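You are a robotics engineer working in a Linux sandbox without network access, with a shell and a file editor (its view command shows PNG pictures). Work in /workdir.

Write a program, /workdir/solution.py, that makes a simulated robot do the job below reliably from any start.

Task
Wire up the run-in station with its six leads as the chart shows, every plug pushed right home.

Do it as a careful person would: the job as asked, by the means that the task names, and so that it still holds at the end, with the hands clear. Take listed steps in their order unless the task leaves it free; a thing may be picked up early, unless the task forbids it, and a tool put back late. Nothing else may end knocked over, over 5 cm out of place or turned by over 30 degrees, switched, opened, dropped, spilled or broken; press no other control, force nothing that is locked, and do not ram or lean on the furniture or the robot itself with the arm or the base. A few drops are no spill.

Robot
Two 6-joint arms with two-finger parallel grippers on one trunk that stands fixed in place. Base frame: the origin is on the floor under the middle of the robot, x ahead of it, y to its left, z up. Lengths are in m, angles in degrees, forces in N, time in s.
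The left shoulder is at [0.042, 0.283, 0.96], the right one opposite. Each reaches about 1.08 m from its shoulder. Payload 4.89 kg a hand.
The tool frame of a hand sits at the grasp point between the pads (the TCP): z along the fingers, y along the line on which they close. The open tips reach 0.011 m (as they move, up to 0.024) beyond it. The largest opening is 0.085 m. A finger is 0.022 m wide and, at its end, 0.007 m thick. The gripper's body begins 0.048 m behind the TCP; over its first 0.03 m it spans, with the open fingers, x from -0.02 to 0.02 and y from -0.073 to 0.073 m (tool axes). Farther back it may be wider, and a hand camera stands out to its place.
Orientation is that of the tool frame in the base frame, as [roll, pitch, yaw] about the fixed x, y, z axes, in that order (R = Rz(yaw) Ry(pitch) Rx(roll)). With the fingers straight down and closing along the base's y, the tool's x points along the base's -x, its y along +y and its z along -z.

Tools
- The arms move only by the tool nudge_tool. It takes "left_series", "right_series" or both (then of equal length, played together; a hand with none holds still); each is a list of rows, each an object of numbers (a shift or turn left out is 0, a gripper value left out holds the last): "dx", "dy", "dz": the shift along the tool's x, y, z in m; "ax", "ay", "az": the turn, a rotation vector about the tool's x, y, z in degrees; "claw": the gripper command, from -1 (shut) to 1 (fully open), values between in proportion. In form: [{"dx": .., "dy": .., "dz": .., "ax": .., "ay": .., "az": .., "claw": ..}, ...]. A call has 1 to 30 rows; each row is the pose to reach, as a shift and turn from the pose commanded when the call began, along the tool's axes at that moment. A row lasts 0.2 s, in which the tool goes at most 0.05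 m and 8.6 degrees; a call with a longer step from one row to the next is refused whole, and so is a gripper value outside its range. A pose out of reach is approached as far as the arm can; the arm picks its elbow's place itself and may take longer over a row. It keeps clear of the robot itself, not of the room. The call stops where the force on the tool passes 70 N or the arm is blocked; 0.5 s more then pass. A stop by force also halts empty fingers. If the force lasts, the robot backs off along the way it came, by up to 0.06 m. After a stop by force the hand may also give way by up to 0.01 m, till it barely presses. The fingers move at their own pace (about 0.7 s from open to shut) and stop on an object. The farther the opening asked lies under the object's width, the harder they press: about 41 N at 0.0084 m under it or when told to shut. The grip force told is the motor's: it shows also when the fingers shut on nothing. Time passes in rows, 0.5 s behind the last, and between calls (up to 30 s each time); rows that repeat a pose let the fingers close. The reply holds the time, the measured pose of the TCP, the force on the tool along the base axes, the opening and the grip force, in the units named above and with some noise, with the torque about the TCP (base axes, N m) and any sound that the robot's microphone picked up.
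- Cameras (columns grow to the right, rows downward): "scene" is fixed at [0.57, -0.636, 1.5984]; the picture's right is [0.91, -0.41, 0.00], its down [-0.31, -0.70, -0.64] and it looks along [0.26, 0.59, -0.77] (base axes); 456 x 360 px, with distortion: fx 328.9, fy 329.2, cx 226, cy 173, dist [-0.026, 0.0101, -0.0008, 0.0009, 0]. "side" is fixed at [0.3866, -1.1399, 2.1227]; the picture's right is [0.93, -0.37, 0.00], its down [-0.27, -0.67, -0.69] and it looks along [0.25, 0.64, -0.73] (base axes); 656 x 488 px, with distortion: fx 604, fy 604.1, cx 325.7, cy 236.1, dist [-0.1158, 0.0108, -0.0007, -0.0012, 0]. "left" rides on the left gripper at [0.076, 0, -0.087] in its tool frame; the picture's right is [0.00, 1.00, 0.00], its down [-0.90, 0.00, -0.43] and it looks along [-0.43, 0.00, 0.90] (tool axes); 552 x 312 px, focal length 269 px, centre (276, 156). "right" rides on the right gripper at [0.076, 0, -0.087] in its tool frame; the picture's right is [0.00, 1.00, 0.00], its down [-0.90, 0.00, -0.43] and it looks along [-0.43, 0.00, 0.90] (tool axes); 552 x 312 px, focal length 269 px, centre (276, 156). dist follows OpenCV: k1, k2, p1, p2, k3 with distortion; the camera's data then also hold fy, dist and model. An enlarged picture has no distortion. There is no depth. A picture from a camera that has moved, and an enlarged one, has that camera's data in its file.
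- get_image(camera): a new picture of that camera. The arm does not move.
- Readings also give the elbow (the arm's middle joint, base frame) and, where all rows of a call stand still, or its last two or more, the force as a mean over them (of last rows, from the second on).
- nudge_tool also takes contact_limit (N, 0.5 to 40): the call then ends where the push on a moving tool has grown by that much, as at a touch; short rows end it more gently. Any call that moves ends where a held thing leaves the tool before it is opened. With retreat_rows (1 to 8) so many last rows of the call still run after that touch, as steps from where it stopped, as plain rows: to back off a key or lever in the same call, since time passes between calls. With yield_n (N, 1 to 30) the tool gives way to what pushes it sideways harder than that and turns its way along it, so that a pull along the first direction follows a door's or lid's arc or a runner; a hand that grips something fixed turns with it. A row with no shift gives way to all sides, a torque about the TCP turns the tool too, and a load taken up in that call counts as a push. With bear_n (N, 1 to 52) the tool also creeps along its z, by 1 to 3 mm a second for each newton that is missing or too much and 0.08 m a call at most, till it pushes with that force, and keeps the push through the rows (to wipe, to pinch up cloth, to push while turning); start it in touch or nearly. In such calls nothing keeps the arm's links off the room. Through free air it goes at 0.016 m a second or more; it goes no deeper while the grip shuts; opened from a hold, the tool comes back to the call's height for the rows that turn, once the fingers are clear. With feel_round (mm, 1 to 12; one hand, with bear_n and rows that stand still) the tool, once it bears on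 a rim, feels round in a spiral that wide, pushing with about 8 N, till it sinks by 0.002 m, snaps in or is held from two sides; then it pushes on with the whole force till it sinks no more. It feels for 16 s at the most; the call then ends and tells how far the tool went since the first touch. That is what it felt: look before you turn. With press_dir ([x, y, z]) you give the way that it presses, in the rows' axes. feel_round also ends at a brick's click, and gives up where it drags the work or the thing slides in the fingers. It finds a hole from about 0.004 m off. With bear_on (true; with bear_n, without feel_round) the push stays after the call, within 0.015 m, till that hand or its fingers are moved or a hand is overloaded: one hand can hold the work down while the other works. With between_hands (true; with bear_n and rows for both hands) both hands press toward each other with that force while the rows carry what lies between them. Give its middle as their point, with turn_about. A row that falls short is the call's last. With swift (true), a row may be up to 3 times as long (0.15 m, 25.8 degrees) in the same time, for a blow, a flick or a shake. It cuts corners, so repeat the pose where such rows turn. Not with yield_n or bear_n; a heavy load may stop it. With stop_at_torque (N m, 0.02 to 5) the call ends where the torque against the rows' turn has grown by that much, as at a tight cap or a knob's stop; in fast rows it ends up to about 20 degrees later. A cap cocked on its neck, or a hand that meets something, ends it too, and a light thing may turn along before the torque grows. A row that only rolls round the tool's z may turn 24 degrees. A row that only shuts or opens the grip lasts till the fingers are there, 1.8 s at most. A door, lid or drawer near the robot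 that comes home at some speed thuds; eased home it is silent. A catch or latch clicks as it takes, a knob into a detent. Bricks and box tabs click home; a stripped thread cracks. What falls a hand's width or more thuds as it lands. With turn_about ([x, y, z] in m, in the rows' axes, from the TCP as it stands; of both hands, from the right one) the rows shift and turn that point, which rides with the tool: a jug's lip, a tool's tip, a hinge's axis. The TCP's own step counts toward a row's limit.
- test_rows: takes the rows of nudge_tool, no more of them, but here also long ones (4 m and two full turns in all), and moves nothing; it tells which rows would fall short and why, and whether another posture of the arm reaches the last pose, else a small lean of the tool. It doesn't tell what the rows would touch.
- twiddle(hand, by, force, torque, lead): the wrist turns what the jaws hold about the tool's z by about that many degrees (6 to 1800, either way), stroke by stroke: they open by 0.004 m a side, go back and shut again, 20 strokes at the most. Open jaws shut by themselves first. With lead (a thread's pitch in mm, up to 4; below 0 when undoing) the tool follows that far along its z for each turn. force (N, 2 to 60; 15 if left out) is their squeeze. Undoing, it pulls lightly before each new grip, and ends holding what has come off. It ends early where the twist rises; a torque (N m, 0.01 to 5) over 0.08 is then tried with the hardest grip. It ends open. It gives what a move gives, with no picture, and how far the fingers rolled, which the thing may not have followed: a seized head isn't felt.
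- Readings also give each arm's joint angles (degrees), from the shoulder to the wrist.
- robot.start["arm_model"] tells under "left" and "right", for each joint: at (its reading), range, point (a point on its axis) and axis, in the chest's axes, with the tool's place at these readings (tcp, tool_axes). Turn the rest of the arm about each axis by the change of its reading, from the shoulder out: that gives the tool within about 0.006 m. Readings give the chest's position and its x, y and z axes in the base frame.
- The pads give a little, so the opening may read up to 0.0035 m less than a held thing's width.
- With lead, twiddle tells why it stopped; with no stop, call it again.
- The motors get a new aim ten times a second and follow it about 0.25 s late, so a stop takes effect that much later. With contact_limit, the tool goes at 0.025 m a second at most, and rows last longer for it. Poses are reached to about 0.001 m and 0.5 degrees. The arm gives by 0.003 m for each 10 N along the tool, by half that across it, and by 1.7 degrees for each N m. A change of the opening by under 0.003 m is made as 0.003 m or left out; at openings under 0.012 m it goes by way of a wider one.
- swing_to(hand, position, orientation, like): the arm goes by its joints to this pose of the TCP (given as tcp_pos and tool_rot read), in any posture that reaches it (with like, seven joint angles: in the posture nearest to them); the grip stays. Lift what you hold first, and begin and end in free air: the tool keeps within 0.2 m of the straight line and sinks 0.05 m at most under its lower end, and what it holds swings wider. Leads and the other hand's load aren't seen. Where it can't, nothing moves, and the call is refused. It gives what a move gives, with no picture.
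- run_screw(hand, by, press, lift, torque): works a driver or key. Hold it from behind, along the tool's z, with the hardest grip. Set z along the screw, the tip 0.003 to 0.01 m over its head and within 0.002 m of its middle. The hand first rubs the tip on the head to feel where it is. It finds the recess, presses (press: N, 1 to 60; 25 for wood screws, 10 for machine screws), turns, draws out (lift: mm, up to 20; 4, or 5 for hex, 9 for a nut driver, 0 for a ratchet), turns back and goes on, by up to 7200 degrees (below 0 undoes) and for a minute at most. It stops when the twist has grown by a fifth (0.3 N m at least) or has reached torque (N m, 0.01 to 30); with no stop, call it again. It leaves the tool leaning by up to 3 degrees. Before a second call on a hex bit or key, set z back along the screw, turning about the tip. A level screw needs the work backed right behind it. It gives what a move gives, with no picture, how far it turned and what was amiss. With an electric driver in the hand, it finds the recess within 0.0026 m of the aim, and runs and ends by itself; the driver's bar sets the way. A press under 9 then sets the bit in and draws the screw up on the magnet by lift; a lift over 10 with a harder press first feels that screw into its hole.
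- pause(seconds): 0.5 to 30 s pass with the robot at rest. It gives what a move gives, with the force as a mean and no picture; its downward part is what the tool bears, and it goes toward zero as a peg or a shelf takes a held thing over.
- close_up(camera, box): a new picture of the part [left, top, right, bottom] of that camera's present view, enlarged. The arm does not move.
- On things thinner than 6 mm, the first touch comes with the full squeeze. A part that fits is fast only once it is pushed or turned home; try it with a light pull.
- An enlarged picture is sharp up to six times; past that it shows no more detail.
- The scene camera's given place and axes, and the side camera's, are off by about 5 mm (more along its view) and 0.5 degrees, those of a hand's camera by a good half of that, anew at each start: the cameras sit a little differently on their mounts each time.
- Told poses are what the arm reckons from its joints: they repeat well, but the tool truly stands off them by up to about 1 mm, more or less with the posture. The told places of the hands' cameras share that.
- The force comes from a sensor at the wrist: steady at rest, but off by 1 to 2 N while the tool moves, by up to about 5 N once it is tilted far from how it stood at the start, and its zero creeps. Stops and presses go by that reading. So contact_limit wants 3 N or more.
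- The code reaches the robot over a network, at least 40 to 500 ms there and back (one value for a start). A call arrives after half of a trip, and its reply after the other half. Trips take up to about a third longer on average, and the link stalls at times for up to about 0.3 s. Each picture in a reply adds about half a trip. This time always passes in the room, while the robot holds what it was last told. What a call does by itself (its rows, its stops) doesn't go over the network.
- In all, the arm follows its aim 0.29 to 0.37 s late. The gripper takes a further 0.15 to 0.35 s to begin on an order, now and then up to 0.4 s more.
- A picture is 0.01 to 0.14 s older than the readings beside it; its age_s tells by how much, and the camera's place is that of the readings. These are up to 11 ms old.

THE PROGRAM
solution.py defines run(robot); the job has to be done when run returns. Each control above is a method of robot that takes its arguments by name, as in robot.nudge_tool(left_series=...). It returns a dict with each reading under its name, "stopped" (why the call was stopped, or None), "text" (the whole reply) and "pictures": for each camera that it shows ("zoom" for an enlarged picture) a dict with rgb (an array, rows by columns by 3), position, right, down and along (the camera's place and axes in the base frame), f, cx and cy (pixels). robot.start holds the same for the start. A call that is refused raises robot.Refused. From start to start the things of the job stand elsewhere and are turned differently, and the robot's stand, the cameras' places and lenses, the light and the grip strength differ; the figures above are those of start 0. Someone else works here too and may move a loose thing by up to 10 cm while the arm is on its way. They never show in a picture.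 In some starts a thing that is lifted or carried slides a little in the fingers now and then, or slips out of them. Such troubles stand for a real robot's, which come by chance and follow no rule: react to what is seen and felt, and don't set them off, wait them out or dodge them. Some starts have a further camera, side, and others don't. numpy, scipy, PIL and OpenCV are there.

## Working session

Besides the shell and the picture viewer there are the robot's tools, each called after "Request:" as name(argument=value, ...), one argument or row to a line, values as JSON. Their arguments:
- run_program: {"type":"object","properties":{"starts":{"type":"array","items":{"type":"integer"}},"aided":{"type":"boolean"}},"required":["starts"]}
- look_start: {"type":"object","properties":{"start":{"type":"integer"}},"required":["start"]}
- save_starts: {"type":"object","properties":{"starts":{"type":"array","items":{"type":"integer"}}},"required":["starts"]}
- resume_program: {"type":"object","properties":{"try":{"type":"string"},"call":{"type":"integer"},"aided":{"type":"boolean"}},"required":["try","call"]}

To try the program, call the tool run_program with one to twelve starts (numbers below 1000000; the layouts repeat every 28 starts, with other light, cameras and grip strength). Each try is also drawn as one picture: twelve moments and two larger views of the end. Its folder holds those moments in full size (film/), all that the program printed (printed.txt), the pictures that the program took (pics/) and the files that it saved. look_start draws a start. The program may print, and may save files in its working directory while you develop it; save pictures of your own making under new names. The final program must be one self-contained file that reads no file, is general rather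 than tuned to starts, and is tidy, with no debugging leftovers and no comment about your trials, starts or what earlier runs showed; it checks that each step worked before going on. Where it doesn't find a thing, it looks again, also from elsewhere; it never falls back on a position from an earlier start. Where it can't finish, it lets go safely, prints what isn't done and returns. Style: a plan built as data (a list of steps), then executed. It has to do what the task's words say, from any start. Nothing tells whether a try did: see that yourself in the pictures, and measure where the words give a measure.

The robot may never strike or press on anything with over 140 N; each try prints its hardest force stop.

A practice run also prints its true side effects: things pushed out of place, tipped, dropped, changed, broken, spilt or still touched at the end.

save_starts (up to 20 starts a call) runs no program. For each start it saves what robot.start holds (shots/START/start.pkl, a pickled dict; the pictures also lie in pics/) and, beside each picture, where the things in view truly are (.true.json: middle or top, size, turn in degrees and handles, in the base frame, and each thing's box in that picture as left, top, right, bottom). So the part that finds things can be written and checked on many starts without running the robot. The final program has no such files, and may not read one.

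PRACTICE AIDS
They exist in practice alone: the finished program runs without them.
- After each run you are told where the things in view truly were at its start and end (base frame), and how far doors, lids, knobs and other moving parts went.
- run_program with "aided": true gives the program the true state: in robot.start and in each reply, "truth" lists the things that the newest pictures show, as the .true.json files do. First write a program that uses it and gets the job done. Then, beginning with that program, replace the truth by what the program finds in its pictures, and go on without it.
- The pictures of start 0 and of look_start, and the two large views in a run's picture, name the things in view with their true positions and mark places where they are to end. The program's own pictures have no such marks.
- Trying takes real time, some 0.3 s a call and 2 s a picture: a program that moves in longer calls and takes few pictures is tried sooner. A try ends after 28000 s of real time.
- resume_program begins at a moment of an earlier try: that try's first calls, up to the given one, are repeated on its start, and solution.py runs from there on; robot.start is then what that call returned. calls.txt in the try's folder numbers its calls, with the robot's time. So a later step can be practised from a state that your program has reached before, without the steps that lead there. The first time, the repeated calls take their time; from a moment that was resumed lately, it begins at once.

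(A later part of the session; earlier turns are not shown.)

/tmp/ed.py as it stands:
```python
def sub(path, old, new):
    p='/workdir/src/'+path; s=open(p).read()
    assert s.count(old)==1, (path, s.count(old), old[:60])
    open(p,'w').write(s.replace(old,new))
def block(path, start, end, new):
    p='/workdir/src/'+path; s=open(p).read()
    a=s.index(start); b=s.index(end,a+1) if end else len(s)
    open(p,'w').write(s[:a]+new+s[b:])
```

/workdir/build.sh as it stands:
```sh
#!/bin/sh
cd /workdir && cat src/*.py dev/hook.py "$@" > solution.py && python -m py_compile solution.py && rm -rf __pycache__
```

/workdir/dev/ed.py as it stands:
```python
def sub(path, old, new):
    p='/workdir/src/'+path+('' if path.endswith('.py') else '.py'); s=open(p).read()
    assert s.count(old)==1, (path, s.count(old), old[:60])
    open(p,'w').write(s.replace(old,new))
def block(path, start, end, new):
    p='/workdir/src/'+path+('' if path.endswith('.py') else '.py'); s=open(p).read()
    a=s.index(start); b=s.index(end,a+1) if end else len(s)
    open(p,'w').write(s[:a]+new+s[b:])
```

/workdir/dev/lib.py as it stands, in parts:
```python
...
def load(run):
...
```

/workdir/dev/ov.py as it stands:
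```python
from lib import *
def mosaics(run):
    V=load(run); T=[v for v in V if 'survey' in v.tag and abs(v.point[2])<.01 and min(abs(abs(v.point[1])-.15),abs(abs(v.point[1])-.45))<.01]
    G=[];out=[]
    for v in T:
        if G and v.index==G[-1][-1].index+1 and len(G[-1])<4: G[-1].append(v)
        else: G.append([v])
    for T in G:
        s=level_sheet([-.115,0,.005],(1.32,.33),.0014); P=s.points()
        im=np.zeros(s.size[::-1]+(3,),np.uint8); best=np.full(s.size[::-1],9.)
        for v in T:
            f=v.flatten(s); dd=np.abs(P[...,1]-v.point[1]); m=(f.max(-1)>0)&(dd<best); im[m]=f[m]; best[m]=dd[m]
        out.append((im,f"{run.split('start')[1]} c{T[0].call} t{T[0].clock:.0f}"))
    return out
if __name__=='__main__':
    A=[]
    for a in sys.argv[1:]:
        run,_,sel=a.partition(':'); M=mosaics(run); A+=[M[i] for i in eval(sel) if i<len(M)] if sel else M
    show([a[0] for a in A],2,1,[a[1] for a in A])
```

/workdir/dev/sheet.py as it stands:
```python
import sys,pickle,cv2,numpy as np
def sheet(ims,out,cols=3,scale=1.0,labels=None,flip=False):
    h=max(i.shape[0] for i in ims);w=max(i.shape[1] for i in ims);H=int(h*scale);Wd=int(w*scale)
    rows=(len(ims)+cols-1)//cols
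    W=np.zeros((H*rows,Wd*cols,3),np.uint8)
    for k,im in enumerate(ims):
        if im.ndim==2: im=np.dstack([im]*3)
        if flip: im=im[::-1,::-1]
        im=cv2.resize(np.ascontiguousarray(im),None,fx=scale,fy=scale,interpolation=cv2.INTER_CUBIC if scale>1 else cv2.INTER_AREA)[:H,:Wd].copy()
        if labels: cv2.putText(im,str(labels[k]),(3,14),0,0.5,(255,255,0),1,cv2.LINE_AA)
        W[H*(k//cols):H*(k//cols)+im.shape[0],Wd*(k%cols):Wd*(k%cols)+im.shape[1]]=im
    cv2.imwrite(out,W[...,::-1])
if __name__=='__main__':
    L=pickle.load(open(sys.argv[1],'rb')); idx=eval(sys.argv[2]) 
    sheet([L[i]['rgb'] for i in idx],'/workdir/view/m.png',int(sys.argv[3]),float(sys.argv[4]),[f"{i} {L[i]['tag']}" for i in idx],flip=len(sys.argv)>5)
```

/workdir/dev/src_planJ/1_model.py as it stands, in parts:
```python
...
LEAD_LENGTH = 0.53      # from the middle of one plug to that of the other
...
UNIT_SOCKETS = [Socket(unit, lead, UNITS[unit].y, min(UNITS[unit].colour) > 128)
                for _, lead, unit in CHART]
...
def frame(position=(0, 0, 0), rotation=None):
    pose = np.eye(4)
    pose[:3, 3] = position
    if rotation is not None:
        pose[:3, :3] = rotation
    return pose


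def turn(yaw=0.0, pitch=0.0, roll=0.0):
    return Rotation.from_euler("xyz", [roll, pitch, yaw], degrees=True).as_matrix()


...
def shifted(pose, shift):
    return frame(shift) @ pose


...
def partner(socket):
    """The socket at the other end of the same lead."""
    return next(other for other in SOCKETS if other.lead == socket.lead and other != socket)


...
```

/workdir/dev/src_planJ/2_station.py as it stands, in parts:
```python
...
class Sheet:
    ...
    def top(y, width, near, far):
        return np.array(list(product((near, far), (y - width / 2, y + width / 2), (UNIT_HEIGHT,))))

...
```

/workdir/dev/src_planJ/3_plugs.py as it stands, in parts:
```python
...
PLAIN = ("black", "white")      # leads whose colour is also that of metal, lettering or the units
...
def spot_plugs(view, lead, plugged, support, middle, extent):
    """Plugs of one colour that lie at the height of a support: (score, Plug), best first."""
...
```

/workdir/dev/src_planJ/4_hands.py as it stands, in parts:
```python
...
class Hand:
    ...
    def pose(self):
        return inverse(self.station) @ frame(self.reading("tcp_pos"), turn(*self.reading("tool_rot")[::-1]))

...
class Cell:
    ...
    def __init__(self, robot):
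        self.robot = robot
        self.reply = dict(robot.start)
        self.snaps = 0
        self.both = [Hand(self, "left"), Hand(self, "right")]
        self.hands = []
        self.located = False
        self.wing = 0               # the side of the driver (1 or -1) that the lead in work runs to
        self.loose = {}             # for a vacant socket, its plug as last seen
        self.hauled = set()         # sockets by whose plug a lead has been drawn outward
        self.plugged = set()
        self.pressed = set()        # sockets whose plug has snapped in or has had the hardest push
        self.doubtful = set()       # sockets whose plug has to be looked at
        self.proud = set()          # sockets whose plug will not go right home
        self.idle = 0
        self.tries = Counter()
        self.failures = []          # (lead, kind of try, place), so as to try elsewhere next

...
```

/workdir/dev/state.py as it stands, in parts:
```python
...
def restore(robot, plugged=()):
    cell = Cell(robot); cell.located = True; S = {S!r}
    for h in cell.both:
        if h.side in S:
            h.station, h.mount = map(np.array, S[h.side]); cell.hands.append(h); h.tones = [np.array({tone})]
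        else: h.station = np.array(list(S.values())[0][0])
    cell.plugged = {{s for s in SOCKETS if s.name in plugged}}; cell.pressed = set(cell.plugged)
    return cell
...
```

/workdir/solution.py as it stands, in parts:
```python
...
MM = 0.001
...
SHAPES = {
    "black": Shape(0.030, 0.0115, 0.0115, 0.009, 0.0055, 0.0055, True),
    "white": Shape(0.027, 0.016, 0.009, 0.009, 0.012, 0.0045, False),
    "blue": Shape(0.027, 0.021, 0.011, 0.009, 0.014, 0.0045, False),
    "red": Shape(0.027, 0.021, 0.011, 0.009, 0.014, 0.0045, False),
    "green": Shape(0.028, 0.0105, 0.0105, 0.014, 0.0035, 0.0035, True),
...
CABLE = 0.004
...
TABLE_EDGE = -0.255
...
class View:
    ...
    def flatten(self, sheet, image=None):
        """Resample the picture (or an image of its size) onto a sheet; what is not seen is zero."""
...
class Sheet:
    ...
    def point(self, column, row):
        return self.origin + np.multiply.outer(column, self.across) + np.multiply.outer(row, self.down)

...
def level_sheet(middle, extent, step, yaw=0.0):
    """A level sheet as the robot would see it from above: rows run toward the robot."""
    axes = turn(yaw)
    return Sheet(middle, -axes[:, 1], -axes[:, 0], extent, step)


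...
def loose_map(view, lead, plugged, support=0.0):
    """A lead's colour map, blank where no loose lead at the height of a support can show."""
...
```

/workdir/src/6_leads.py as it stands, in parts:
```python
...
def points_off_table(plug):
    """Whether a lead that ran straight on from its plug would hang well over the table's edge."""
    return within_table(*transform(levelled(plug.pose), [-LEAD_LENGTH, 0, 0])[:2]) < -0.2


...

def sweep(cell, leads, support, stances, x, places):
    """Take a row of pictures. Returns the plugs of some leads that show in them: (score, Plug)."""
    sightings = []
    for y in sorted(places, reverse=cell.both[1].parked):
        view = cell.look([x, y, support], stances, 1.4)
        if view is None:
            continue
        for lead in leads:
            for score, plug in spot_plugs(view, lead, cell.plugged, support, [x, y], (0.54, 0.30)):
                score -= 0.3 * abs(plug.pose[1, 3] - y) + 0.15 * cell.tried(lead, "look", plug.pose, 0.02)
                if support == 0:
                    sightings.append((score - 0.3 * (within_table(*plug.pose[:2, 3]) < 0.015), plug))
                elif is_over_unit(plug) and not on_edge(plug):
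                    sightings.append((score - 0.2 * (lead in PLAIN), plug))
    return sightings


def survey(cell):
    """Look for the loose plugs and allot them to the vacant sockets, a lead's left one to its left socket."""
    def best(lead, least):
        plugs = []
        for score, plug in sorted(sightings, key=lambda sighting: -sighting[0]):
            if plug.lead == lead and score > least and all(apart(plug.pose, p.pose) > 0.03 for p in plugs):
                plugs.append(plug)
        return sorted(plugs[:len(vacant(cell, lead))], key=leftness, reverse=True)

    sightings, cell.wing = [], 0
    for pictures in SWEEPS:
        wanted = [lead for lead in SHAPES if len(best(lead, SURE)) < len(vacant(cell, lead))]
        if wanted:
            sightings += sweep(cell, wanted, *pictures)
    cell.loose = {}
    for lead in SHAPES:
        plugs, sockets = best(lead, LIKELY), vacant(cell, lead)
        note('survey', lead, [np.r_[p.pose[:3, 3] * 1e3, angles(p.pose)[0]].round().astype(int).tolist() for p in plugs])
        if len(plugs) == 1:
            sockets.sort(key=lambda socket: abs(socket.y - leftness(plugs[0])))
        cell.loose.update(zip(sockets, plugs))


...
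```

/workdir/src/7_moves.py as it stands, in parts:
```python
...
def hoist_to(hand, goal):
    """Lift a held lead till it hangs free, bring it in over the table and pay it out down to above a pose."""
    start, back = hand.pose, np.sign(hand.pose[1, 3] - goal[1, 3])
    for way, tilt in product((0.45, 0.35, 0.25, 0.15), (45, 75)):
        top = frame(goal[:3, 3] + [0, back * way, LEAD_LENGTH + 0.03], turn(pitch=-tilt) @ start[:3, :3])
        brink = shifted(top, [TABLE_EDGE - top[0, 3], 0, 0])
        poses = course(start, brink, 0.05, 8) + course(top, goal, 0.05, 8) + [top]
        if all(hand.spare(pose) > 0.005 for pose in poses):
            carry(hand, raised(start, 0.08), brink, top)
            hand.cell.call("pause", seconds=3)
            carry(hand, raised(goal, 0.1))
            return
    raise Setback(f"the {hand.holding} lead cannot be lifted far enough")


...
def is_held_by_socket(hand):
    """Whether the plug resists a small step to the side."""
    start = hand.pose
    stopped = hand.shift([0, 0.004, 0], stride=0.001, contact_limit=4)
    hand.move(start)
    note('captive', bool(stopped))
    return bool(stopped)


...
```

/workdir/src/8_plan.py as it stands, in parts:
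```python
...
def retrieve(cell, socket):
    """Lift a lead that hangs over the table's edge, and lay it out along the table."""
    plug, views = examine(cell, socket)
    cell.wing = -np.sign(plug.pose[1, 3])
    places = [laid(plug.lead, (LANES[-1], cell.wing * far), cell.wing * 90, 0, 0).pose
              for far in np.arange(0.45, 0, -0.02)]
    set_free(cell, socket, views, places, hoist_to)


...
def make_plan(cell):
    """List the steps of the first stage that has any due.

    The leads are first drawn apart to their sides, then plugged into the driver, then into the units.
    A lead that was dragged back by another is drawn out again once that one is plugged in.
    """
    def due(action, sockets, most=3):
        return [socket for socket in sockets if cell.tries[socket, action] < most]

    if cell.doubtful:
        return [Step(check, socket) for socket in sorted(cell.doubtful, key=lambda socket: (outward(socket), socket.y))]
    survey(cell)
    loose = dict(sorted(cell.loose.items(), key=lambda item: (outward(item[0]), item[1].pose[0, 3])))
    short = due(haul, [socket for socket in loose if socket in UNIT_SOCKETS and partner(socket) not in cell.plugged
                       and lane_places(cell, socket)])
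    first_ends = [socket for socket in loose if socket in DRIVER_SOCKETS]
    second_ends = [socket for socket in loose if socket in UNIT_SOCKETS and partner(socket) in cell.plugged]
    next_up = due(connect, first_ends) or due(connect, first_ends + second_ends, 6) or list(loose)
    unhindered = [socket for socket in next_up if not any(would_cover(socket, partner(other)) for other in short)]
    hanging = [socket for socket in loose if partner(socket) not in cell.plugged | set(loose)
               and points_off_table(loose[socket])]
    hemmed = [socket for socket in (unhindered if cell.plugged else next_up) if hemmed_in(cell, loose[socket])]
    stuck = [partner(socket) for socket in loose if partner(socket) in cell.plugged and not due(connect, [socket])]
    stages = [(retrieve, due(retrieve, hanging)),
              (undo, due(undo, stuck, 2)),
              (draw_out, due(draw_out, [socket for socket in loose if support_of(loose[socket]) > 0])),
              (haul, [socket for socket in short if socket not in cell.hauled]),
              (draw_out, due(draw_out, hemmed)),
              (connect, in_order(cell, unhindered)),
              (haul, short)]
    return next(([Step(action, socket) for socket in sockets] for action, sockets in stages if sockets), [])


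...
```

View /workdir/view/m.png

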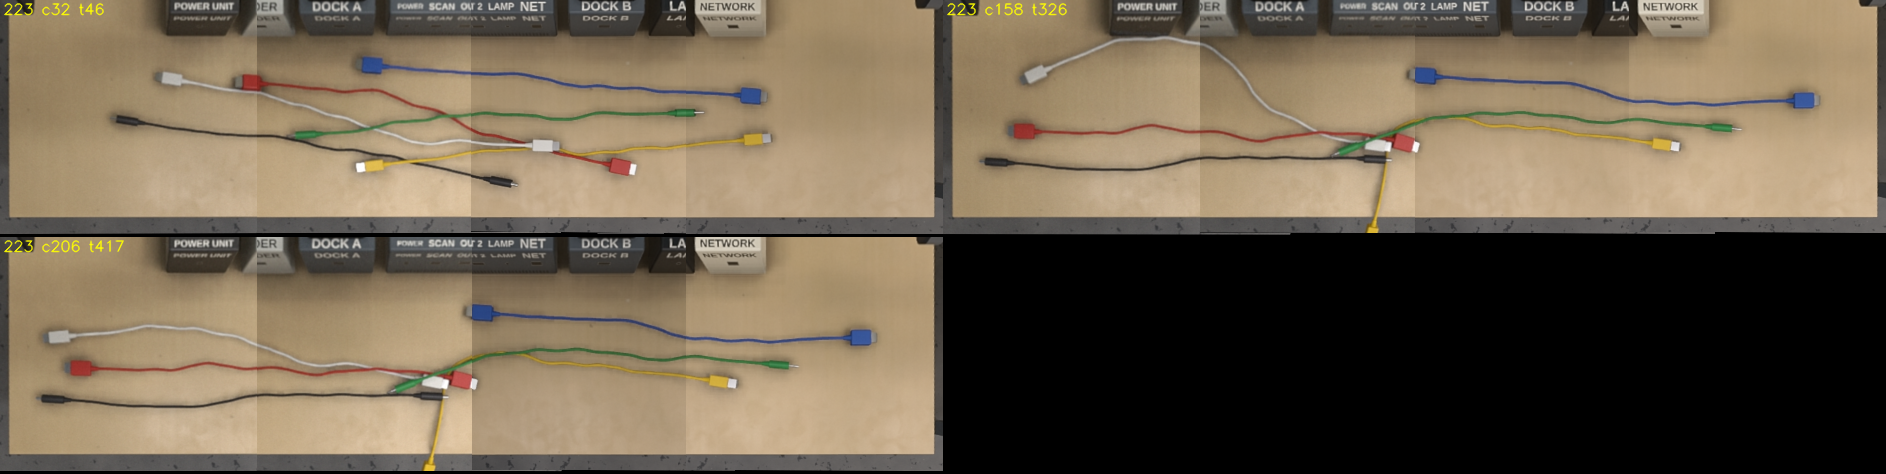

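```bash
cd /workdir && ls -l --time-style=full-iso runs/036_start*/printed.txt runs/036_start223/solution.py | awk '{print $7,$9}' ; cd dev && cat > t25.py <<'EOF'
from lib import *
import glob
for d in sorted(glob.glob('/workdir/runs/036_*'))[:8]+['/workdir/runs/034_start199']:
    run=d.split('/')[-1]; out=[]
    for v in load(run):
        if 'survey' in v.tag and abs(v.point[2])<.01:
            brink=level_sheet([TABLE_EDGE+0.004,v.point[1],CABLE/2],(0.4,0.004),MM)
            for lead in SHAPES:
                n=int((v.flatten(brink,loose_map(v,lead,set()))>0.5).sum())
                if n: out.append((v.index,lead,n,len(v.plugged)))
            v.maps=None
    print(run,out,flush=True)
EOF
time python t25.py; cat state.py
```

```text
06:53:45.847577340 runs/036_start223/printed.txt
06:20:56.269732154 runs/036_start223/solution.py
06:48:01.647564759 runs/036_start224/printed.txt
07:02:19.463596112 runs/036_start225/printed.txt
06:52:32.615574663 runs/036_start226/printed.txt
07:05:07.879959746 runs/036_start227/printed.txt
06:58:16.211587221 runs/036_start228/printed.txt
06:57:01.211584480 runs/036_start229/printed.txt
06:58:39.659588078 runs/036_start230/printed.txt
06:53:12.847576134 runs/036_start235/printed.txt
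06:47:31.103563643 runs/036_start236/printed.txt
06:58:10.811587024 runs/036_start237/printed.txt
06:50:32.523570274 runs/036_start238/printed.txt
036_start223 [(47, 'yellow', 14, 0), (52, 'yellow', 20, 0), (63, 'yellow', 13, 0), (68, 'yellow', 17, 0)]
036_start224 [(15, 'white', 7, 0), (16, 'white', 1, 0), (17, 'black', 29, 0), (18, 'black', 96, 0), (52, 'black', 7, 0), (54, 'white', 83, 0), (55, 'white', 6, 0), (62, 'black', 90, 0), (62, 'white', 22, 0), (64, 'black', 22, 0), (98, 'white', 11, 6), (99, 'white', 72, 6), (99, 'yellow', 219, 6)]
036_start225 [(15, 'black', 9, 0), (16, 'black', 298, 0), (44, 'black', 196, 0), (45, 'black', 338, 0), (51, 'black', 388, 0), (52, 'black', 121, 0), (85, 'black', 396, 3), (94, 'black', 321, 3), (95, 'black', 152, 3), (116, 'black', 394, 5), (117, 'black', 120, 5), (133, 'black', 396, 6), (134, 'black', 401, 6), (167, 'black', 189, 10), (168, 'black', 200, 10)]
036_start226 [(44, 'white', 9, 0), (58, 'white', 2, 0), (81, 'white', 2, 2), (124, 'white', 3, 5), (140, 'white', 3, 6), (141, 'white', 4, 6)]
036_start227 []
036_start228 [(15, 'white', 6, 0), (51, 'white', 124, 0), (87, 'black', 4, 2), (105, 'white', 22, 2), (113, 'white', 39, 2), (114, 'white', 37, 2), (141, 'white', 298, 3), (171, 'white', 1, 6), (172, 'black', 3, 6)]
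036_start229 [(72, 'black', 14, 0)]
036_start230 [(17, 'black', 191, 0), (18, 'black', 270, 0), (43, 'black', 295, 0), (44, 'black', 266, 0), (64, 'black', 174, 0), (65, 'black', 193, 0), (85, 'black', 101, 1), (86, 'black', 352, 1), (107, 'black', 19, 1), (107, 'white', 410, 1), (108, 'black', 259, 1), (133, 'black', 170, 4), (134, 'black', 295, 4), (153, 'black', 262, 4), (154, 'black', 323, 4), (170, 'black', 205, 5), (171, 'black', 149, 5), (180, 'black', 38, 5), (180, 'white', 321, 5), (181, 'black', 315, 5), (193, 'black', 333, 6), (194, 'black', 251, 6), (194, 'white', 49, 6)]
034_start199 []
# prints code that restores the calibration of a run: python state.py RUN
from lib import *
V=load(sys.argv[1]); S={}
for v in V:
    if 'calibrate' not in v.tag and 'locate' not in v.tag: S[v.side]=(v.station.tolist(),v.mount.tolist())
tone=[v.tone for v in V if v.tone is not None][-1].tolist()
print(f'''
def restore(robot, plugged=()):
    cell = Cell(robot); cell.located = True; S = {S!r}
    for h in cell.both:
        if h.side in S:
            h.station, h.mount = map(np.array, S[h.side]); cell.hands.append(h); h.tones = [np.array({tone})]
        else: h.station = np.array(list(S.values())[0][0])
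    cell.plugged = {{s for s in SOCKETS if s.name in plugged}}; cell.pressed = set(cell.plugged)
    return cell
def true(cell, lead, near):
    h = cell.hands[0]
    T = [inverse(h.station) @ frame(t['centre'], turn(t['yaw'] + 90)) for t in cell.reply.get('truth') or [] if t['name'] == lead + ' lead plug']
    if not T: return None
    T = min(T, key=lambda p: np.linalg.norm(p[:2, 3] - near[:2])); return np.r_[T[:3, 3] * 1e3, angles(T)[0]]
''')
real	0m27.114s
user	0m22.484s
sys	0m4.954s
```

```bash
cd /workdir/dev && sed -i 's/TABLE_EDGE+0.004/TABLE_EDGE+0.014/; s/\[:8\]//' t25.py && time python t25.py
```

```text
036_start223 [(47, 'yellow', 13, 0), (52, 'yellow', 18, 0), (63, 'yellow', 13, 0), (68, 'yellow', 18, 0)]
036_start224 [(15, 'white', 4, 0), (16, 'white', 23, 0), (54, 'white', 83, 0), (55, 'white', 1, 0), (62, 'white', 27, 0), (98, 'white', 8, 6), (98, 'yellow', 29, 6), (99, 'white', 91, 6), (99, 'yellow', 95, 6)]
036_start225 []
036_start226 [(15, 'white', 4, 0), (44, 'white', 9, 0), (58, 'white', 8, 0), (97, 'white', 1, 2), (124, 'white', 4, 5), (132, 'white', 5, 5)]
036_start227 [(193, 'red', 16, 3)]
036_start228 [(15, 'white', 82, 0), (51, 'white', 151, 0), (87, 'white', 11, 2), (105, 'white', 6, 2), (113, 'white', 85, 2), (114, 'white', 82, 2), (140, 'white', 14, 3), (141, 'white', 250, 3), (171, 'white', 29, 6)]
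036_start229 []
036_start230 [(107, 'white', 619, 1), (180, 'white', 410, 5), (194, 'white', 55, 6)]
036_start235 []
036_start236 []
036_start237 [(17, 'white', 59, 0)]
036_start238 []
034_start199 []
real	0m35.894s
user	0m29.670s
sys	0m6.501s
```

```bash
cd /workdir/dev && python - <<'EOF'
from ed import *
sub('8_plan', """    hanging = [socket for socket in loose if partner(socket) not in cell.plugged | set(loose)
               and points_off_table(loose[socket])]
""", """    alone = [socket for socket in loose if partner(socket) not in cell.plugged | set(loose)]
""")
sub('8_plan', """    stages = [(retrieve, due(retrieve, hanging)),
""", """    stages = [(retrieve, due(retrieve, [socket for socket in alone if points_off_table(loose[socket])])),
              (haul, [socket for socket in short if socket in alone]),
""")
sub('8_plan', """              (haul, short)]
""", """              (haul, short),
              (retrieve, due(retrieve, alone))]
""")
sub('8_plan', """    A lead that was dragged back by another is drawn out again once that one is plugged in.
""", """    A lead that was dragged back by another is drawn out again once that one is plugged in.
    A lead of which only one plug shows comes first, as the other may hang over the table's edge.
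""")
EOF
python state.py 036_start223 > /tmp/extra.py && cat >> /tmp/extra.py <<'EOF'
def locate_station(cell):
    other = restore(cell.robot)
    for h, o in zip(cell.both, other.both): h.station, h.mount, h.tones = o.station, o.mount, o.tones
    cell.hands = list(cell.both); cell.located = True
    cell.hauled = {s for s in UNIT_SOCKETS if s.lead != 'white'}
    for s in UNIT_SOCKETS: cell.tries[s, haul] = 1
EOF
cd /workdir && ./build.sh /tmp/extra.py && sed -n 153,160p runs/036_start223/calls.txt | cut -c1-120
```

```text
153 316.7 s close_up
154 320.6 s nudge_tool
155 320.7 s close_up
156 324.1 s nudge_tool
157 326.5 s nudge_tool
158 326.5 s close_up
159 329.6 s nudge_tool
160 329.7 s close_up
```

Request:
resume_program(
  try="036_start223",
  call=155,
)

```text
start 223: the program ran to its end; ended at 1519 s after 604 calls; force stops 0; side effects: run green lead a on the floor; run green lead b on the floor; run yellow lead a on the floor; run yellow lead b on the floor; picture: runs/037_start223/film.png
truly, at the start (base frame, m): black station lead middle [0.733, 0.269, 0.743]; black lead plug middle [0.77, 0.531, 0.746], turned -9.0 degrees; black lead plug middle [0.685, 0.009, 0.746], turned 169.0 degrees; white station lead middle [0.772, 0.211, 0.743]; white lead plug middle [0.828, 0.469, 0.744], turned -10.0 degrees; white lead plug middle [0.735, -0.05, 0.752], turned 178.0 degrees; blue station lead middle [0.826, -0.076, 0.743]; blue lead plug middle [0.846, 0.189, 0.745], turned -5.0 degrees; blue lead plug middle [0.805, -0.341, 0.745], turned 175.0 degrees; red station lead middle [0.775, 0.099, 0.744]; red lead plug middle [0.822, 0.358, 0.747], turned -4.0 degrees; red lead plug middle [0.706, -0.157, 0.745], turned 168.0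 degrees; green station lead middle [0.772, 0.017, 0.744]; green lead plug middle [0.75, 0.284, 0.745], turned 3.0 degrees; green lead plug middle [0.781, -0.251, 0.745], turned -178.0 degrees; yellow station lead middle [0.728, -0.079, 0.743]
truly, at the end (base frame, m): black station lead middle [0.751, 0.285, 0.757]; black lead plug middle [0.874, 0.435, 0.774], turned -93.0 degrees; black lead plug middle [0.874, 0.145, 0.774], turned -88.0 degrees; white station lead middle [0.751, 0.24, 0.754]; white lead plug middle [0.874, 0.335, 0.774], turned -90.0 degrees; white lead plug middle [0.874, 0.107, 0.774], turned -90.0 degrees; blue station lead middle [0.742, -0.034, 0.753]; blue lead plug middle [0.874, 0.069, 0.774], turned -90.0 degrees; blue lead plug middle [0.874, -0.133, 0.774], turned -90.0 degrees; red station lead middle [0.742, 0.128, 0.755]; red lead plug middle [0.874, 0.031, 0.774], turned -90.0 degrees; red lead plug middle [0.874, 0.233, 0.773], turned -90.0 degrees; green station lead middle [0.566, -0.307, 0.007]; green lead plug middle [0.651, -0.554, 0.007], turned 89.0 degrees; green lead plug middle [0.413, -0.093, 0.006], turned 29.0 degrees; yellow station lead middle [0.694, -0.444, 0.004]
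Not done: the green lead is not home in DRIVER LAMP.
Not done: the yellow lead is not home in DRIVER NET.
Not done: the green lead is not home in LAMP.
Not done: the yellow lead is not home in NETWORK.
t 1519 snaps 8 {'move aside': 5}
```

```bash
cd /workdir && grep -v "in hand\|socket\|entered\|pressed\|seated\|standing\|hover\|closed\|touch\|captive" runs/037_start223/notes.txt | cut -c1-200 | head -60; grep "heard" runs/037_start223/moves.txt | grep -v snap | cut -c1-220; awk '$1>=28 && $1<=52' runs/037_start223/moves.txt | cut -c1-170; cd dev && python ov.py '037_start223:[0,1,2,3]'
```

```text
28 v12 survey black [[-176, 586, 6, 90], [-171, 59, 6, -90]]
28 v12 survey white [[-53, 531, 4, 112], [-154, 52, 4, -97]]
28 v12 survey blue [[-56, -16, 6, 90], [-90, -546, 6, -90]]
28 v12 survey red [[-133, 545, 6, 90], [-150, 16, 6, -105]]
28 v12 survey green [[-157, 91, 5, 112], [-128, -430, 5, -97]]
28 v12 survey yellow [[-152, -346, 6, -97]]
28 v12 STEP haul NETWORK 367.5
33 v14 examined yellow [-151.3 -347.7    5.8] [-98.2  -1.6   4.4] True 0.24
35 v15 ways [(2, 'body'), (2, 'body'), (7, 'body'), (7, 'body'), (12, 'body')]
42 v16 move aside yellow [-151.3 -347.7    5.8] [-180. -575.    6.] -90.0 roll 0
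76 v28 survey black [[-176, 586, 6, 90], [-172, 58, 6, -97]]
76 v28 survey white [[-53, 531, 4, 112], [-158, 50, 4, -105]]
76 v28 survey blue [[-56, -16, 6, 90], [-90, -544, 6, -90]]
76 v28 survey red [[-131, 297, 6, 90]]
76 v28 survey green [[-159, 93, 5, 112], [-128, -430, 5, -97]]
76 v28 survey yellow []
76 v28 STEP haul DOCK A 462.0
80 v30 examined red [-130.8  297.9    7.7] [88.9 -0.6 -6.2] True 0.15
82 v31 ways [(2, 'body'), (2, 'body'), (7, 'body'), (7, 'body'), (12, 'body')]
89 v32 move aside red [-130.8  297.9    7.7] [-135.   544.     5.5] 90.0 roll 0
123 v44 survey black [[-200, 580, 6, 68], [-198, 58, 6, -97]]
123 v44 survey white [[-53, 531, 4, 112], [-167, 55, 4, -112]]
123 v44 survey blue [[-56, -16, 6, 90], [-90, -546, 6, -90]]
123 v44 survey red [[-210, 488, 5, -7]]
123 v44 survey green []
123 v44 survey yellow []
123 v44 STEP retrieve DOCK A 553.2
128 v46 examined red [-209.6  487.6   11.8] [ -5.6  -4.6 -15.9] True 0.19
130 v47 ways [(3, 'body'), (7, 'body'), (12, 'body'), (12, 'body'), (19, 'body')]
137 v48 move aside red [-209.6  487.6   11.8] [ -90.  -150.     5.5] -90.0 roll 0
172 v60 survey black [[-208, 582, 6, 75], [-206, 58, 6, -97]]
172 v60 survey white [[-53, 531, 4, 112], [-166, 54, 4, -112]]
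172 v60 survey blue [[-56, -16, 6, 90], [-90, -546, 6, -90]]
172 v60 survey red [[-123, 285, 6, 38], [-85, -161, 6, -60]]
172 v60 survey green []
172 v60 survey yellow []
172 v60 STEP haul READER 695.2
177 v62 examined white [-54.1 530.3   7.1] [114.7   0.6   0.5] True 0.12
179 v63 ways [(2, 'body'), (2, 'body'), (7, 'body'), (7, 'body'), (12, 'body')]
186 v64 move aside white [-54.1 530.3   7.1] [-90.  575.    4.5] 90.0 roll 0
220 v76 survey black [[-208, 584, 6, 75], [-207, 57, 6, -97]]
220 v76 survey white [[-89, 575, 4, 90], [-165, 55, 4, -112]]
220 v76 survey blue [[-56, -16, 6, 90], [-90, -546, 6, -90]]
220 v76 survey red [[-123, 285, 6, 38], [-85, -161, 6, -60]]
220 v76 survey green []
220 v76 survey yellow []
220 v76 STEP connect DRIVER POWER 785.0
225 v78 examined black [-207.1   59.7    7.4] [-97.8  -1.5   0. ] True 0.14
225 v78 crowding 0.0 0.0 1.6
245 v81 STEP connect DRIVER SCAN 837.7
249 v83 examined white [-164.7   56.4    5.2] [-109.9    2.4    1.6] True 0.13
249 v83 crowding 0.0 0.0 0.5
269 v86 STEP connect DRIVER OUT 1 885.0
274 v88 examined blue [-55.8 -15.4   7.6] [85.7 -1.1 -8.2] True 0.18
274 v88 crowding 2.25 2.25 0.6
321 v103 survey black [[-207, 533, 6, 90]]
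321 v103 survey white [[-86, 516, 4, 90]]
321 v103 survey blue [[-99, -437, 6, -75]]
321 v103 survey red [[-116, 292, 5, 53], [-86, -160, 6, -60]]
321 v103 survey green []
50 421.6 r travel<look [-116.5 -449.8  328.9] [ 0.2  8.  -0.1] F [-0.3 -1.1  0.5] g 85.2 0.1 heard: thud, thud
91 499.6 l carry<carry_to [-135.5  541.1   99.3] [89.8 -0.1 -0.1] F [-0.   0.2  0.1] g 20.8 44.1 heard: thud, thud
29 370.2 l park<make_room [-409.2  450.3  398.6] [ 0.1 -0.5 -0.2] F [-0.2  0.5 -0.3] g 85.2 0.0
30 373.1 r travel<look [-160.8 -357.1  140.1] [55.  0.  0.] F [-0.2 -0.6  0.9] g 85.2 0.1
32 377.2 r travel<look [-157.6 -334.9  142.5] [-54.8   0.   -0.1] F [-0.5 -0.6  0.4] g 85.2 0.0
34 380.6 r travel<look [-116.9 -347.9  329. ] [0. 8. 0.] F [ 0.4 -0.8 -0.4] g 85.2 0.1
36 383.8 r travel<hover [-151.1 -345.3  103.3] [81.6  0.1  0.1] F [-0.1 -0.4  0.9] g 20.0 0.0
37 385.6 r hover<set_free [-151.3 -344.3   54.2] [81.9  0.1  0.1] F [0.  0.  1.1] g 20.0 0.1
39 387.2 r touch_down<come_down [-149.9 -342.5   43.3] [81.2 -0.4 -0.1] F [ 0.  -0.6  1.1] g 20.0 0.0
40 390.1 r touch_down<come_down [-150.6 -342.6   24.5] [81.2  0.1  0.1] F [-0.1 -0.7  1.5] g 20.0 0.0 stopped in row 12 (right hand): the force on the tool changed by as 
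41 391.2 r shut<take_hold [-151.  -342.7   25.5] [81.2  0.1  0.1] F [-0.4 -0.9  0.1] g 20.0 0.1
42 393.3 r set_gap<shut [-151.  -342.7   25.5] [81.2  0.1  0.1] F [-0.6 -1.1  0.1] g 14.8 44.4
43 397.2 r carry<carry_to [-151.2 -342.4   98.5] [81.2  0.1  0.1] F [ 0.3 -0.5 -0.2] g 14.8 43.7
44 407.4 r carry<carry_to [-179.9 -571.8   99.3] [89.9  0.1 -0.2] F [ 0.7 -0.2  0.1] g 14.8 43.9
45 410.7 r touch_down<lay_down [-179.5 -572.2   38.5] [89.9  0.1 -0.2] F [-0.2 -1.   0.6] g 14.8 43.7
46 413.2 r touch_down<lay_down [-179.9 -572.    25.4] [89.9  0.1 -0.2] F [ 1.  -0.7  1.8] g 14.8 43.6 stopped in row 10 (right hand): the force on the tool changed by as 
47 414.3 r lay_down<set_free [-179.9 -572.    25.4] [89.9  0.1 -0.2] F [ 0.8 -0.7  0.8] g 14.8 44.1
48 416.4 r let_go<lay_down [-179.8 -572.    26.1] [89.9  0.1 -0.2] F [ 0.5 -0.5  0.8] g 20.0 1.2
49 418.3 r let_go<lay_down [-180.3 -572.   106.2] [89.9  0.1 -0.2] F [0.6 0.  0.4] g 19.6 0.0
50 421.6 r travel<look [-116.5 -449.8  328.9] [ 0.2  8.  -0.1] F [-0.3 -1.1  0.5] g 85.2 0.1 heard: thud, thud
52 424.4 r travel<look [-116.6 -149.8  329.7] [-0.1  8.1  0.1] F [ 0.2 -1.7  0.6] g 85.2 0.0
```

View /workdir/view/m.png

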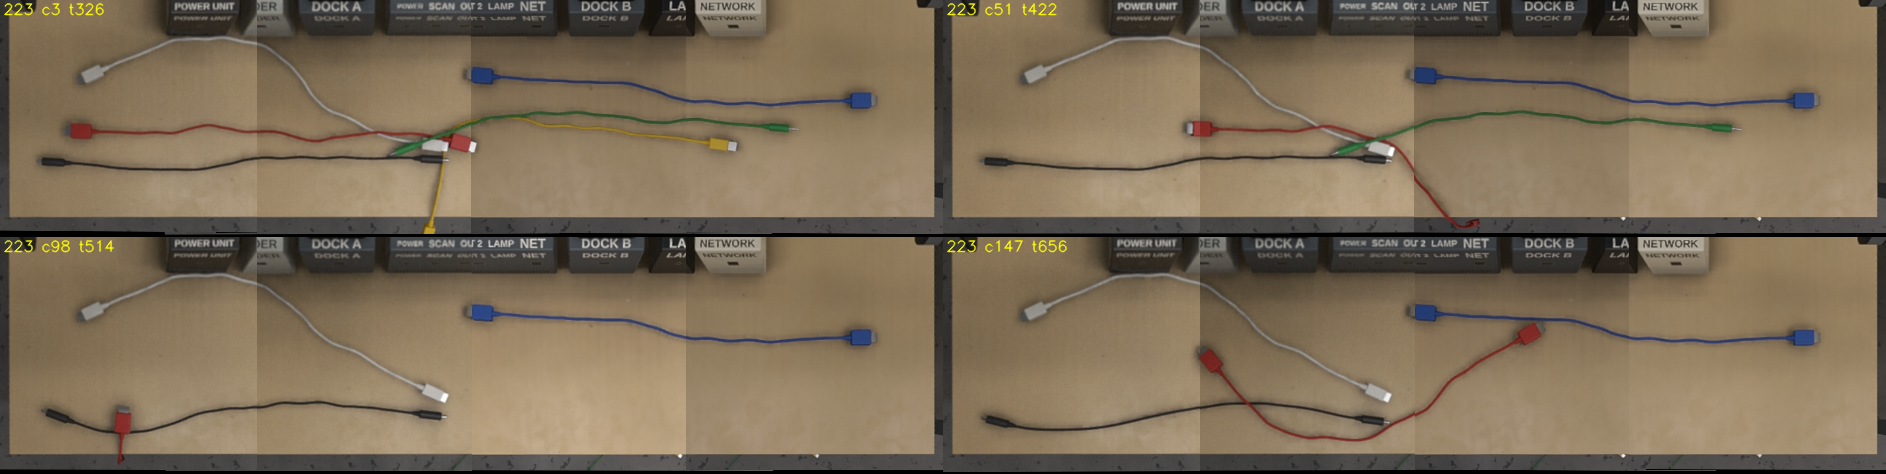

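```bash
cd /workdir/dev && cat > t25.py <<'EOF'
from lib import *
import glob
def crossing(view, lead, x, y):
    strip=level_sheet([x,y,CABLE/2],(0.4,0.02),MM)
    image=view.flatten(strip,loose_map(view,lead,set()))
    thin=cv2.morphologyEx(image,cv2.MORPH_TOPHAT,np.ones((1,25)))
    return float(thin.max(1).min())
for d in sorted(glob.glob('/workdir/runs/036_*'))+['/workdir/runs/037_start223']+sorted(glob.glob('/workdir/runs/035_*')):
    run=d.split('/')[-1]; out=[]; pos=[]
    for v in load(run):
        if 'survey' in v.tag and abs(v.point[2])<.01:
            for lead in SHAPES:
                n=crossing(v,lead,TABLE_EDGE+0.02,v.point[1])
                if n>0.3: out.append((v.index,lead,round(n,2),len(v.plugged)))
            if len(v.plugged)>=6 and abs(v.point[1]-.15)<.01: pos.append([round(crossing(v,l,-0.075,v.point[1]),2) for l in PLAIN])
            v.maps=None
    print(run,out,'|',pos[:2],flush=True)
EOF
time python t25.py
```

```text
036_start223 [(47, 'yellow', 0.76, 0), (52, 'yellow', 1.0, 0), (63, 'yellow', 0.76, 0), (68, 'yellow', 1.0, 0)] | [[0.11, 1.0], [0.06, 1.0]]
036_start224 [(54, 'white', 0.37, 0), (62, 'white', 0.31, 0), (99, 'white', 0.33, 6), (99, 'yellow', 1.0, 6)] | [[0.86, 1.0]]
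036_start225 [] | [[0.32, 1.0], [0.42, 1.0]]
036_start226 [] | [[0.34, 1.0]]
036_start227 [] | [[0.69, 1.0]]
036_start228 [(15, 'white', 0.42, 0), (51, 'white', 0.38, 0), (105, 'white', 0.32, 2), (113, 'white', 0.4, 2), (114, 'white', 0.34, 2), (141, 'white', 0.45, 3), (171, 'white', 0.36, 6)] | [[0.93, 1.0]]
036_start229 [] | [[0.26, 1.0]]
036_start230 [(107, 'white', 0.31, 1), (180, 'white', 0.34, 5)] | [[0.68, 1.0]]
036_start235 [] | [[0.1, 1.0]]
036_start236 [] | [[0.37, 1.0]]
036_start237 [] | [[0.41, 1.0]]
036_start238 [] | [[0.92, 1.0]]
037_start223 [(2, 'yellow', 0.74, 0), (6, 'yellow', 0.95, 0), (17, 'red', 1.0, 0), (18, 'red', 0.96, 0), (22, 'red', 1.0, 0), (32, 'red', 1.0, 0), (40, 'red', 1.0, 0)] | [[0.11, 1.0], [0.09, 1.0]]
035_start199 [] | [[0.43, 0.38]]
035_start212 [] | [[0.84, 1.0]]
035_start213 [(13, 'white', 0.42, 0), (14, 'white', 0.37, 0), (14, 'green', 1.0, 0), (46, 'white', 0.37, 0), (47, 'white', 0.31, 0), (66, 'white', 0.44, 0), (67, 'white', 0.36, 0), (112, 'white', 0.44, 6), (113, 'white', 0.38, 6)] | [[0.19, 1.0]]
035_start214 [(55, 'white', 0.32, 0), (95, 'white', 0.36, 3)] | [[0.41, 1.0]]
035_start215 [] | [[0.22, 1.0]]
035_start216 [] | [[0.88, 1.0]]
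035_start217 [(49, 'white', 0.31, 0), (65, 'white', 0.36, 1), (92, 'white', 0.37, 1), (106, 'white', 0.33, 1), (162, 'white', 0.35, 3), (200, 'white', 0.35, 4)] | [[0.11, 1.0]]
035_start218 [] | [[0.22, 1.0]]
035_start219 [] | [[0.55, 1.0]]
035_start220 [] | [[0.82, 1.0]]
035_start221 [(48, 'white', 0.4, 0), (66, 'white', 0.36, 0)] | [[0.89, 1.0]]
035_start222 [] | [[0.63, 1.0]]
real	1m10.202s
user	0m57.287s
sys	0m12.602s
```

```bash
cd /workdir/dev && python - <<'EOF'
from ed import *
sub('8_plan', """    alone = [socket for socket in loose if partner(socket) not in cell.plugged | set(loose)]
""", """    alone = [socket for socket in loose if partner(socket) not in cell.plugged | set(loose)]
    hanging = [socket for socket in alone if socket.lead in cell.at_edge or points_off_table(loose[socket])]
""")
sub('8_plan', """    stages = [(retrieve, due(retrieve, [socket for socket in alone if points_off_table(loose[socket])])),
              (haul, [socket for socket in short if socket in alone]),
""", """    stages = [(retrieve, due(retrieve, hanging)),
""")
sub('8_plan', """    A lead of which only one plug shows comes first, as the other may hang over the table's edge.
""", """    A lead that hangs over the table's edge comes before all else.
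""")
sub('8_plan', """    cell.wing = -np.sign(plug.pose[1, 3])
""", """    if points_off_table(plug):
        cell.wing = -np.sign(plug.pose[1, 3])
""")
sub('7_moves', """    start, back = hand.pose, np.sign(hand.pose[1, 3] - goal[1, 3])
""", """    start = hand.pose
""")
sub('7_moves', """        top = frame(goal[:3, 3] + [0, back * way, LEAD_LENGTH + 0.03], turn(pitch=-tilt) @ start[:3, :3])
        brink = shifted(top, [TABLE_EDGE - top[0, 3], 0, 0])
""", """        top = frame(goal[:3, 3] + [0, -hand.cell.wing * way, LEAD_LENGTH + 0.03], turn(pitch=-tilt) @ start[:3, :3])
        brink = shifted(top, [start[0, 3] - top[0, 3], 0, 0])
""")
sub('6_leads', """def sweep(cell, leads, support, stances, x, places):
""", '''def runs_to_edge(view, lead, plugged, y):
    """Whether a lead shows as a thin line across the strip of table along its front edge, about some y."""
    strip = level_sheet([TABLE_EDGE + 0.02, y, CABLE / 2], (0.4, 0.02), MM)
    image = view.flatten(strip, loose_map(view, lead, plugged))
    return cv2.morphologyEx(image, cv2.MORPH_TOPHAT, np.ones((1, 25))).max(1).min() > 0.6


def sweep(cell, leads, support, stances, x, places):
''')
sub('6_leads', """        for lead in leads:
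            for score, plug in spot_plugs(view, lead, cell.plugged, support, [x, y], (0.54, 0.30)):
""", """        for lead in leads:
            if support == 0 and runs_to_edge(view, lead, cell.plugged, y):
                cell.at_edge.add(lead)
            for score, plug in spot_plugs(view, lead, cell.plugged, support, [x, y], (0.54, 0.30)):
""")
sub('6_leads', "    sightings, cell.wing = [], 0\n", "    sightings, cell.wing, cell.at_edge = [], 0, set()\n")
sub('4_hands', """        self.hauled = set() """, """        self.at_edge = set()        # leads that were last seen to run up to the table's edge
        self.hauled = set() """)
EOF
cat >> /tmp/extra.py <<'EOF'
ROUNDS = 4
EOF
cd /workdir && ./build.sh /tmp/extra.py
```

```text
(no output)
```

Request:
resume_program(
  try="036_start223",
  call=155,
)

```text
start 223: the program ran to its end; ended at 889 s after 248 calls; force stops 0; side effects: run green lead a on the floor; run green lead b on the floor; picture: runs/038_start223/film.png
truly, at the start (base frame, m): black station lead middle [0.733, 0.269, 0.743]; black lead plug middle [0.77, 0.531, 0.746], turned -9.0 degrees; black lead plug middle [0.685, 0.009, 0.746], turned 169.0 degrees; white station lead middle [0.772, 0.211, 0.743]; white lead plug middle [0.828, 0.469, 0.744], turned -10.0 degrees; white lead plug middle [0.735, -0.05, 0.752], turned 178.0 degrees; blue station lead middle [0.826, -0.076, 0.743]; blue lead plug middle [0.846, 0.189, 0.745], turned -5.0 degrees; blue lead plug middle [0.805, -0.341, 0.745], turned 175.0 degrees; red station lead middle [0.775, 0.099, 0.744]; red lead plug middle [0.822, 0.358, 0.747], turned -4.0 degrees; red lead plug middle [0.706, -0.157, 0.745], turned 168.0 degrees; green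 station lead middle [0.772, 0.017, 0.744]; green lead plug middle [0.75, 0.284, 0.745], turned 3.0 degrees; green lead plug middle [0.781, -0.251, 0.745], turned -178.0 degrees; yellow station lead middle [0.728, -0.079, 0.743]
truly, at the end (base frame, m): black station lead middle [0.737, 0.33, 0.748]; black lead plug middle [0.698, 0.587, 0.746], turned 0.0 degrees; black lead plug middle [0.874, 0.145, 0.774], turned -90.0 degrees; white station lead middle [0.778, 0.315, 0.749]; white lead plug middle [0.761, 0.578, 0.744], turned 2.0 degrees; white lead plug middle [0.874, 0.107, 0.774], turned -90.0 degrees; blue station lead middle [0.81, -0.23, 0.743]; blue lead plug middle [0.833, 0.034, 0.745], turned -4.0 degrees; blue lead plug middle [0.798, -0.494, 0.745], turned -176.0 degrees; red station lead middle [0.799, 0.249, 0.747]; red lead plug middle [0.793, 0.503, 0.747], turned -7.0 degrees; red lead plug middle [0.812, -0.003, 0.748], turned 158.0 degrees; green station lead middle [0.568, -0.37, 0.003]; green lead plug middle [0.661, -0.604, 0.006], turned -3.0 degrees; green lead plug middle [0.372, -0.2, 0.006], turned -117.0 degrees; yellow station lead middle [0.822, -0.158, 0.746]
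Not done: the blue lead is not home in DRIVER OUT 1.
Not done: the red lead is not home in DRIVER OUT 2.
Not done: the green lead is not home in DRIVER LAMP.
Not done: the yellow lead is not home in DRIVER NET.
Not done: the black lead is not home in POWER UNIT.
Not done: the white lead is not home in READER.
Not done: the blue lead is not home in DOCK B.
Not done: the red lead is not home in DOCK A.
Not done: the green lead is not home in LAMP.
Not done: the yellow lead is not home in NETWORK.
t 889 snaps 2 {'move aside': 4}
```

```bash
cd /workdir && grep -v "in hand\|socket\|entered\|pressed\|seated\|standing\|hover\|closed\|touch\|captive" runs/038_start223/notes.txt | cut -c1-200 | head -30; grep "heard" runs/038_start223/moves.txt | grep -v snap | cut -c1-220; awk '$1>=40 && $1<=56' runs/038_start223/moves.txt | cut -c1-170
```

```text
28 v12 survey black [[-176, 588, 6, 90], [-170, 58, 6, -90]]
28 v12 survey white [[-53, 531, 4, 112], [-154, 52, 4, -97]]
28 v12 survey blue [[-56, -16, 6, 90], [-90, -546, 6, -90]]
28 v12 survey red [[-133, 545, 6, 90], [-150, 16, 6, -105]]
28 v12 survey green [[-159, 93, 5, 112], [-128, -430, 5, -97]]
28 v12 survey yellow [[-151, -347, 6, -97]]
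28 v12 STEP retrieve NETWORK 369.2
33 v14 examined yellow [-151.5 -347.6    6.2] [-98.3  -1.7   4. ] True 0.21
35 v15 ways [(2, 'body'), (2, 'body'), (7, 'body'), (7, 'body'), (12, 'body')]
42 v16 move aside yellow [-151.5 -347.6    6.2] [ -90. -450.    6.] -90.0 roll 0
77 v28 survey black [[-193, 585, 6, 90]]
77 v28 survey white [[-53, 531, 4, 112], [-160, 54, 4, -105]]
77 v28 survey blue [[-56, -16, 6, 90], [-90, -544, 6, -90]]
77 v28 survey red [[-133, 509, 6, 90]]
77 v28 survey green [[-198, 98, 5, 90], [-127, -423, 5, -97]]
77 v28 survey yellow [[-66, 28, 6, 120], [-87, -451, 6, -90]]
77 v28 STEP retrieve DOCK A 511.8
81 v30 examined red [-133.5  509.7    7.2] [88.2 -1.  -6.6] True 0.16
83 v31 ways [(2, 'body'), (2, 'body'), (7, 'body'), (7, 'body'), (12, 'body')]
90 v32 move aside red [-133.5  509.7    7.2] [-90.  450.    5.5] 90.0 roll 0
125 v44 survey black [[-190, 584, 6, 90], [-194, 58, 6, -82]]
125 v44 survey white [[-53, 531, 4, 112], [-160, 52, 4, -105]]
125 v44 survey blue [[-52, -18, 11, 75], [-91, -545, 6, -82]]
125 v44 survey red [[-89, 455, 6, 82], [-77, -53, 6, -112]]
125 v44 survey green []
125 v44 survey yellow [[-66, 28, 6, 120], [-87, -451, 6, -90]]
125 v44 STEP haul READER 653.4
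130 v46 examined white [-54.3 530.4   7.2] [114.7   0.5   0.1] True 0.12
132 v47 ways [(2, 'body'), (2, 'body'), (7, 'body'), (7, 'body'), (12, 'body')]
139 v48 move aside white [-54.3 530.4   7.2] [-135.   575.     4.5] 90.0 roll 0
91 568.6 l carry<hoist_to [-90.   -2.7 583.1] [ 88.1  -1.9 -45.1] F [-1.4  1.2 -2.5] g 20.8 43.8 heard: thud, thud
40 392.6 r touch_down<come_down [-151.  -342.7   24.5] [81.5  0.2 -0.1] F [-0.1  0.2  1.8] g 20.0 0.0 stopped in row 12 (right hand): the force on the tool changed by as 
41 393.8 r shut<take_hold [-151.  -342.8   24.5] [81.5  0.2 -0.1] F [-0.1 -0.   1.2] g 20.0 0.0
42 395.9 r set_gap<shut [-151.3 -342.7   25.3] [81.   0.2 -0.1] F [-0.8  0.1  1.9] g 14.8 44.4
43 426.0 r carry<hoist_to [-91.2   2.3 584.7] [ 83.6  -6.3 -44.7] F [-1.8 -1.1  0.4] g 14.8 43.8
44 429.6 l hoist_to<set_free [-408.5  450.7  400.2] [-0.1  0.2 -0.2] F [-0.4  0.3 -0.3] g 85.2 0.0
45 456.2 r carry<hoist_to [ -89.2 -447.   123.6] [90.  -0.2 -0.3] F [-0.4 -0.6  0.9] g 14.8 44.5
46 460.5 r touch_down<lay_down [ -89.4 -448.    37.8] [90.  -0.2 -0.3] F [ 0.3 -1.2  1.2] g 14.8 43.2
47 462.7 r touch_down<lay_down [ -88.4 -446.4   29.4] [90.  -0.2 -0.3] F [ 0.9 -1.3  2.1] g 14.8 44.2 stopped in row 8 (right hand): the force on the tool changed by as m
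48 463.8 r lay_down<set_free [ -89.8 -446.8   29.3] [90.  -0.2 -0.3] F [ 0.5 -1.2  1.2] g 14.8 43.6
49 465.7 r let_go<lay_down [ -89.8 -446.8   29.3] [90.  -0.2 -0.3] F [ 0.6 -1.3  0.7] g 19.6 0.1
50 467.6 r let_go<lay_down [ -89.6 -446.6  109.5] [90.  -0.2 -0.3] F [ 0.8 -0.9  0.2] g 19.6 0.1
51 470.9 r travel<look [-115.8 -448.9  328.9] [ 0.   8.4 -0.3] F [ 0.4 -1.2  0.1] g 85.2 0.1
53 473.8 r travel<look [-116.9 -150.4  330.2] [0.1 7.9 0.2] F [ 0.5 -1.7  0.4] g 85.2 0.1
55 477.7 r park<make_room [-407.3 -549.8  399.2] [ 0.2 -0.3  0.1] F [ 0.3 -0.5  0.3] g 85.2 0.0
56 480.6 l travel<look [-116.5  150.5  328.6] [0.1 8.  0.3] F [0.2 0.8 0.9] g 85.2 0.0
```

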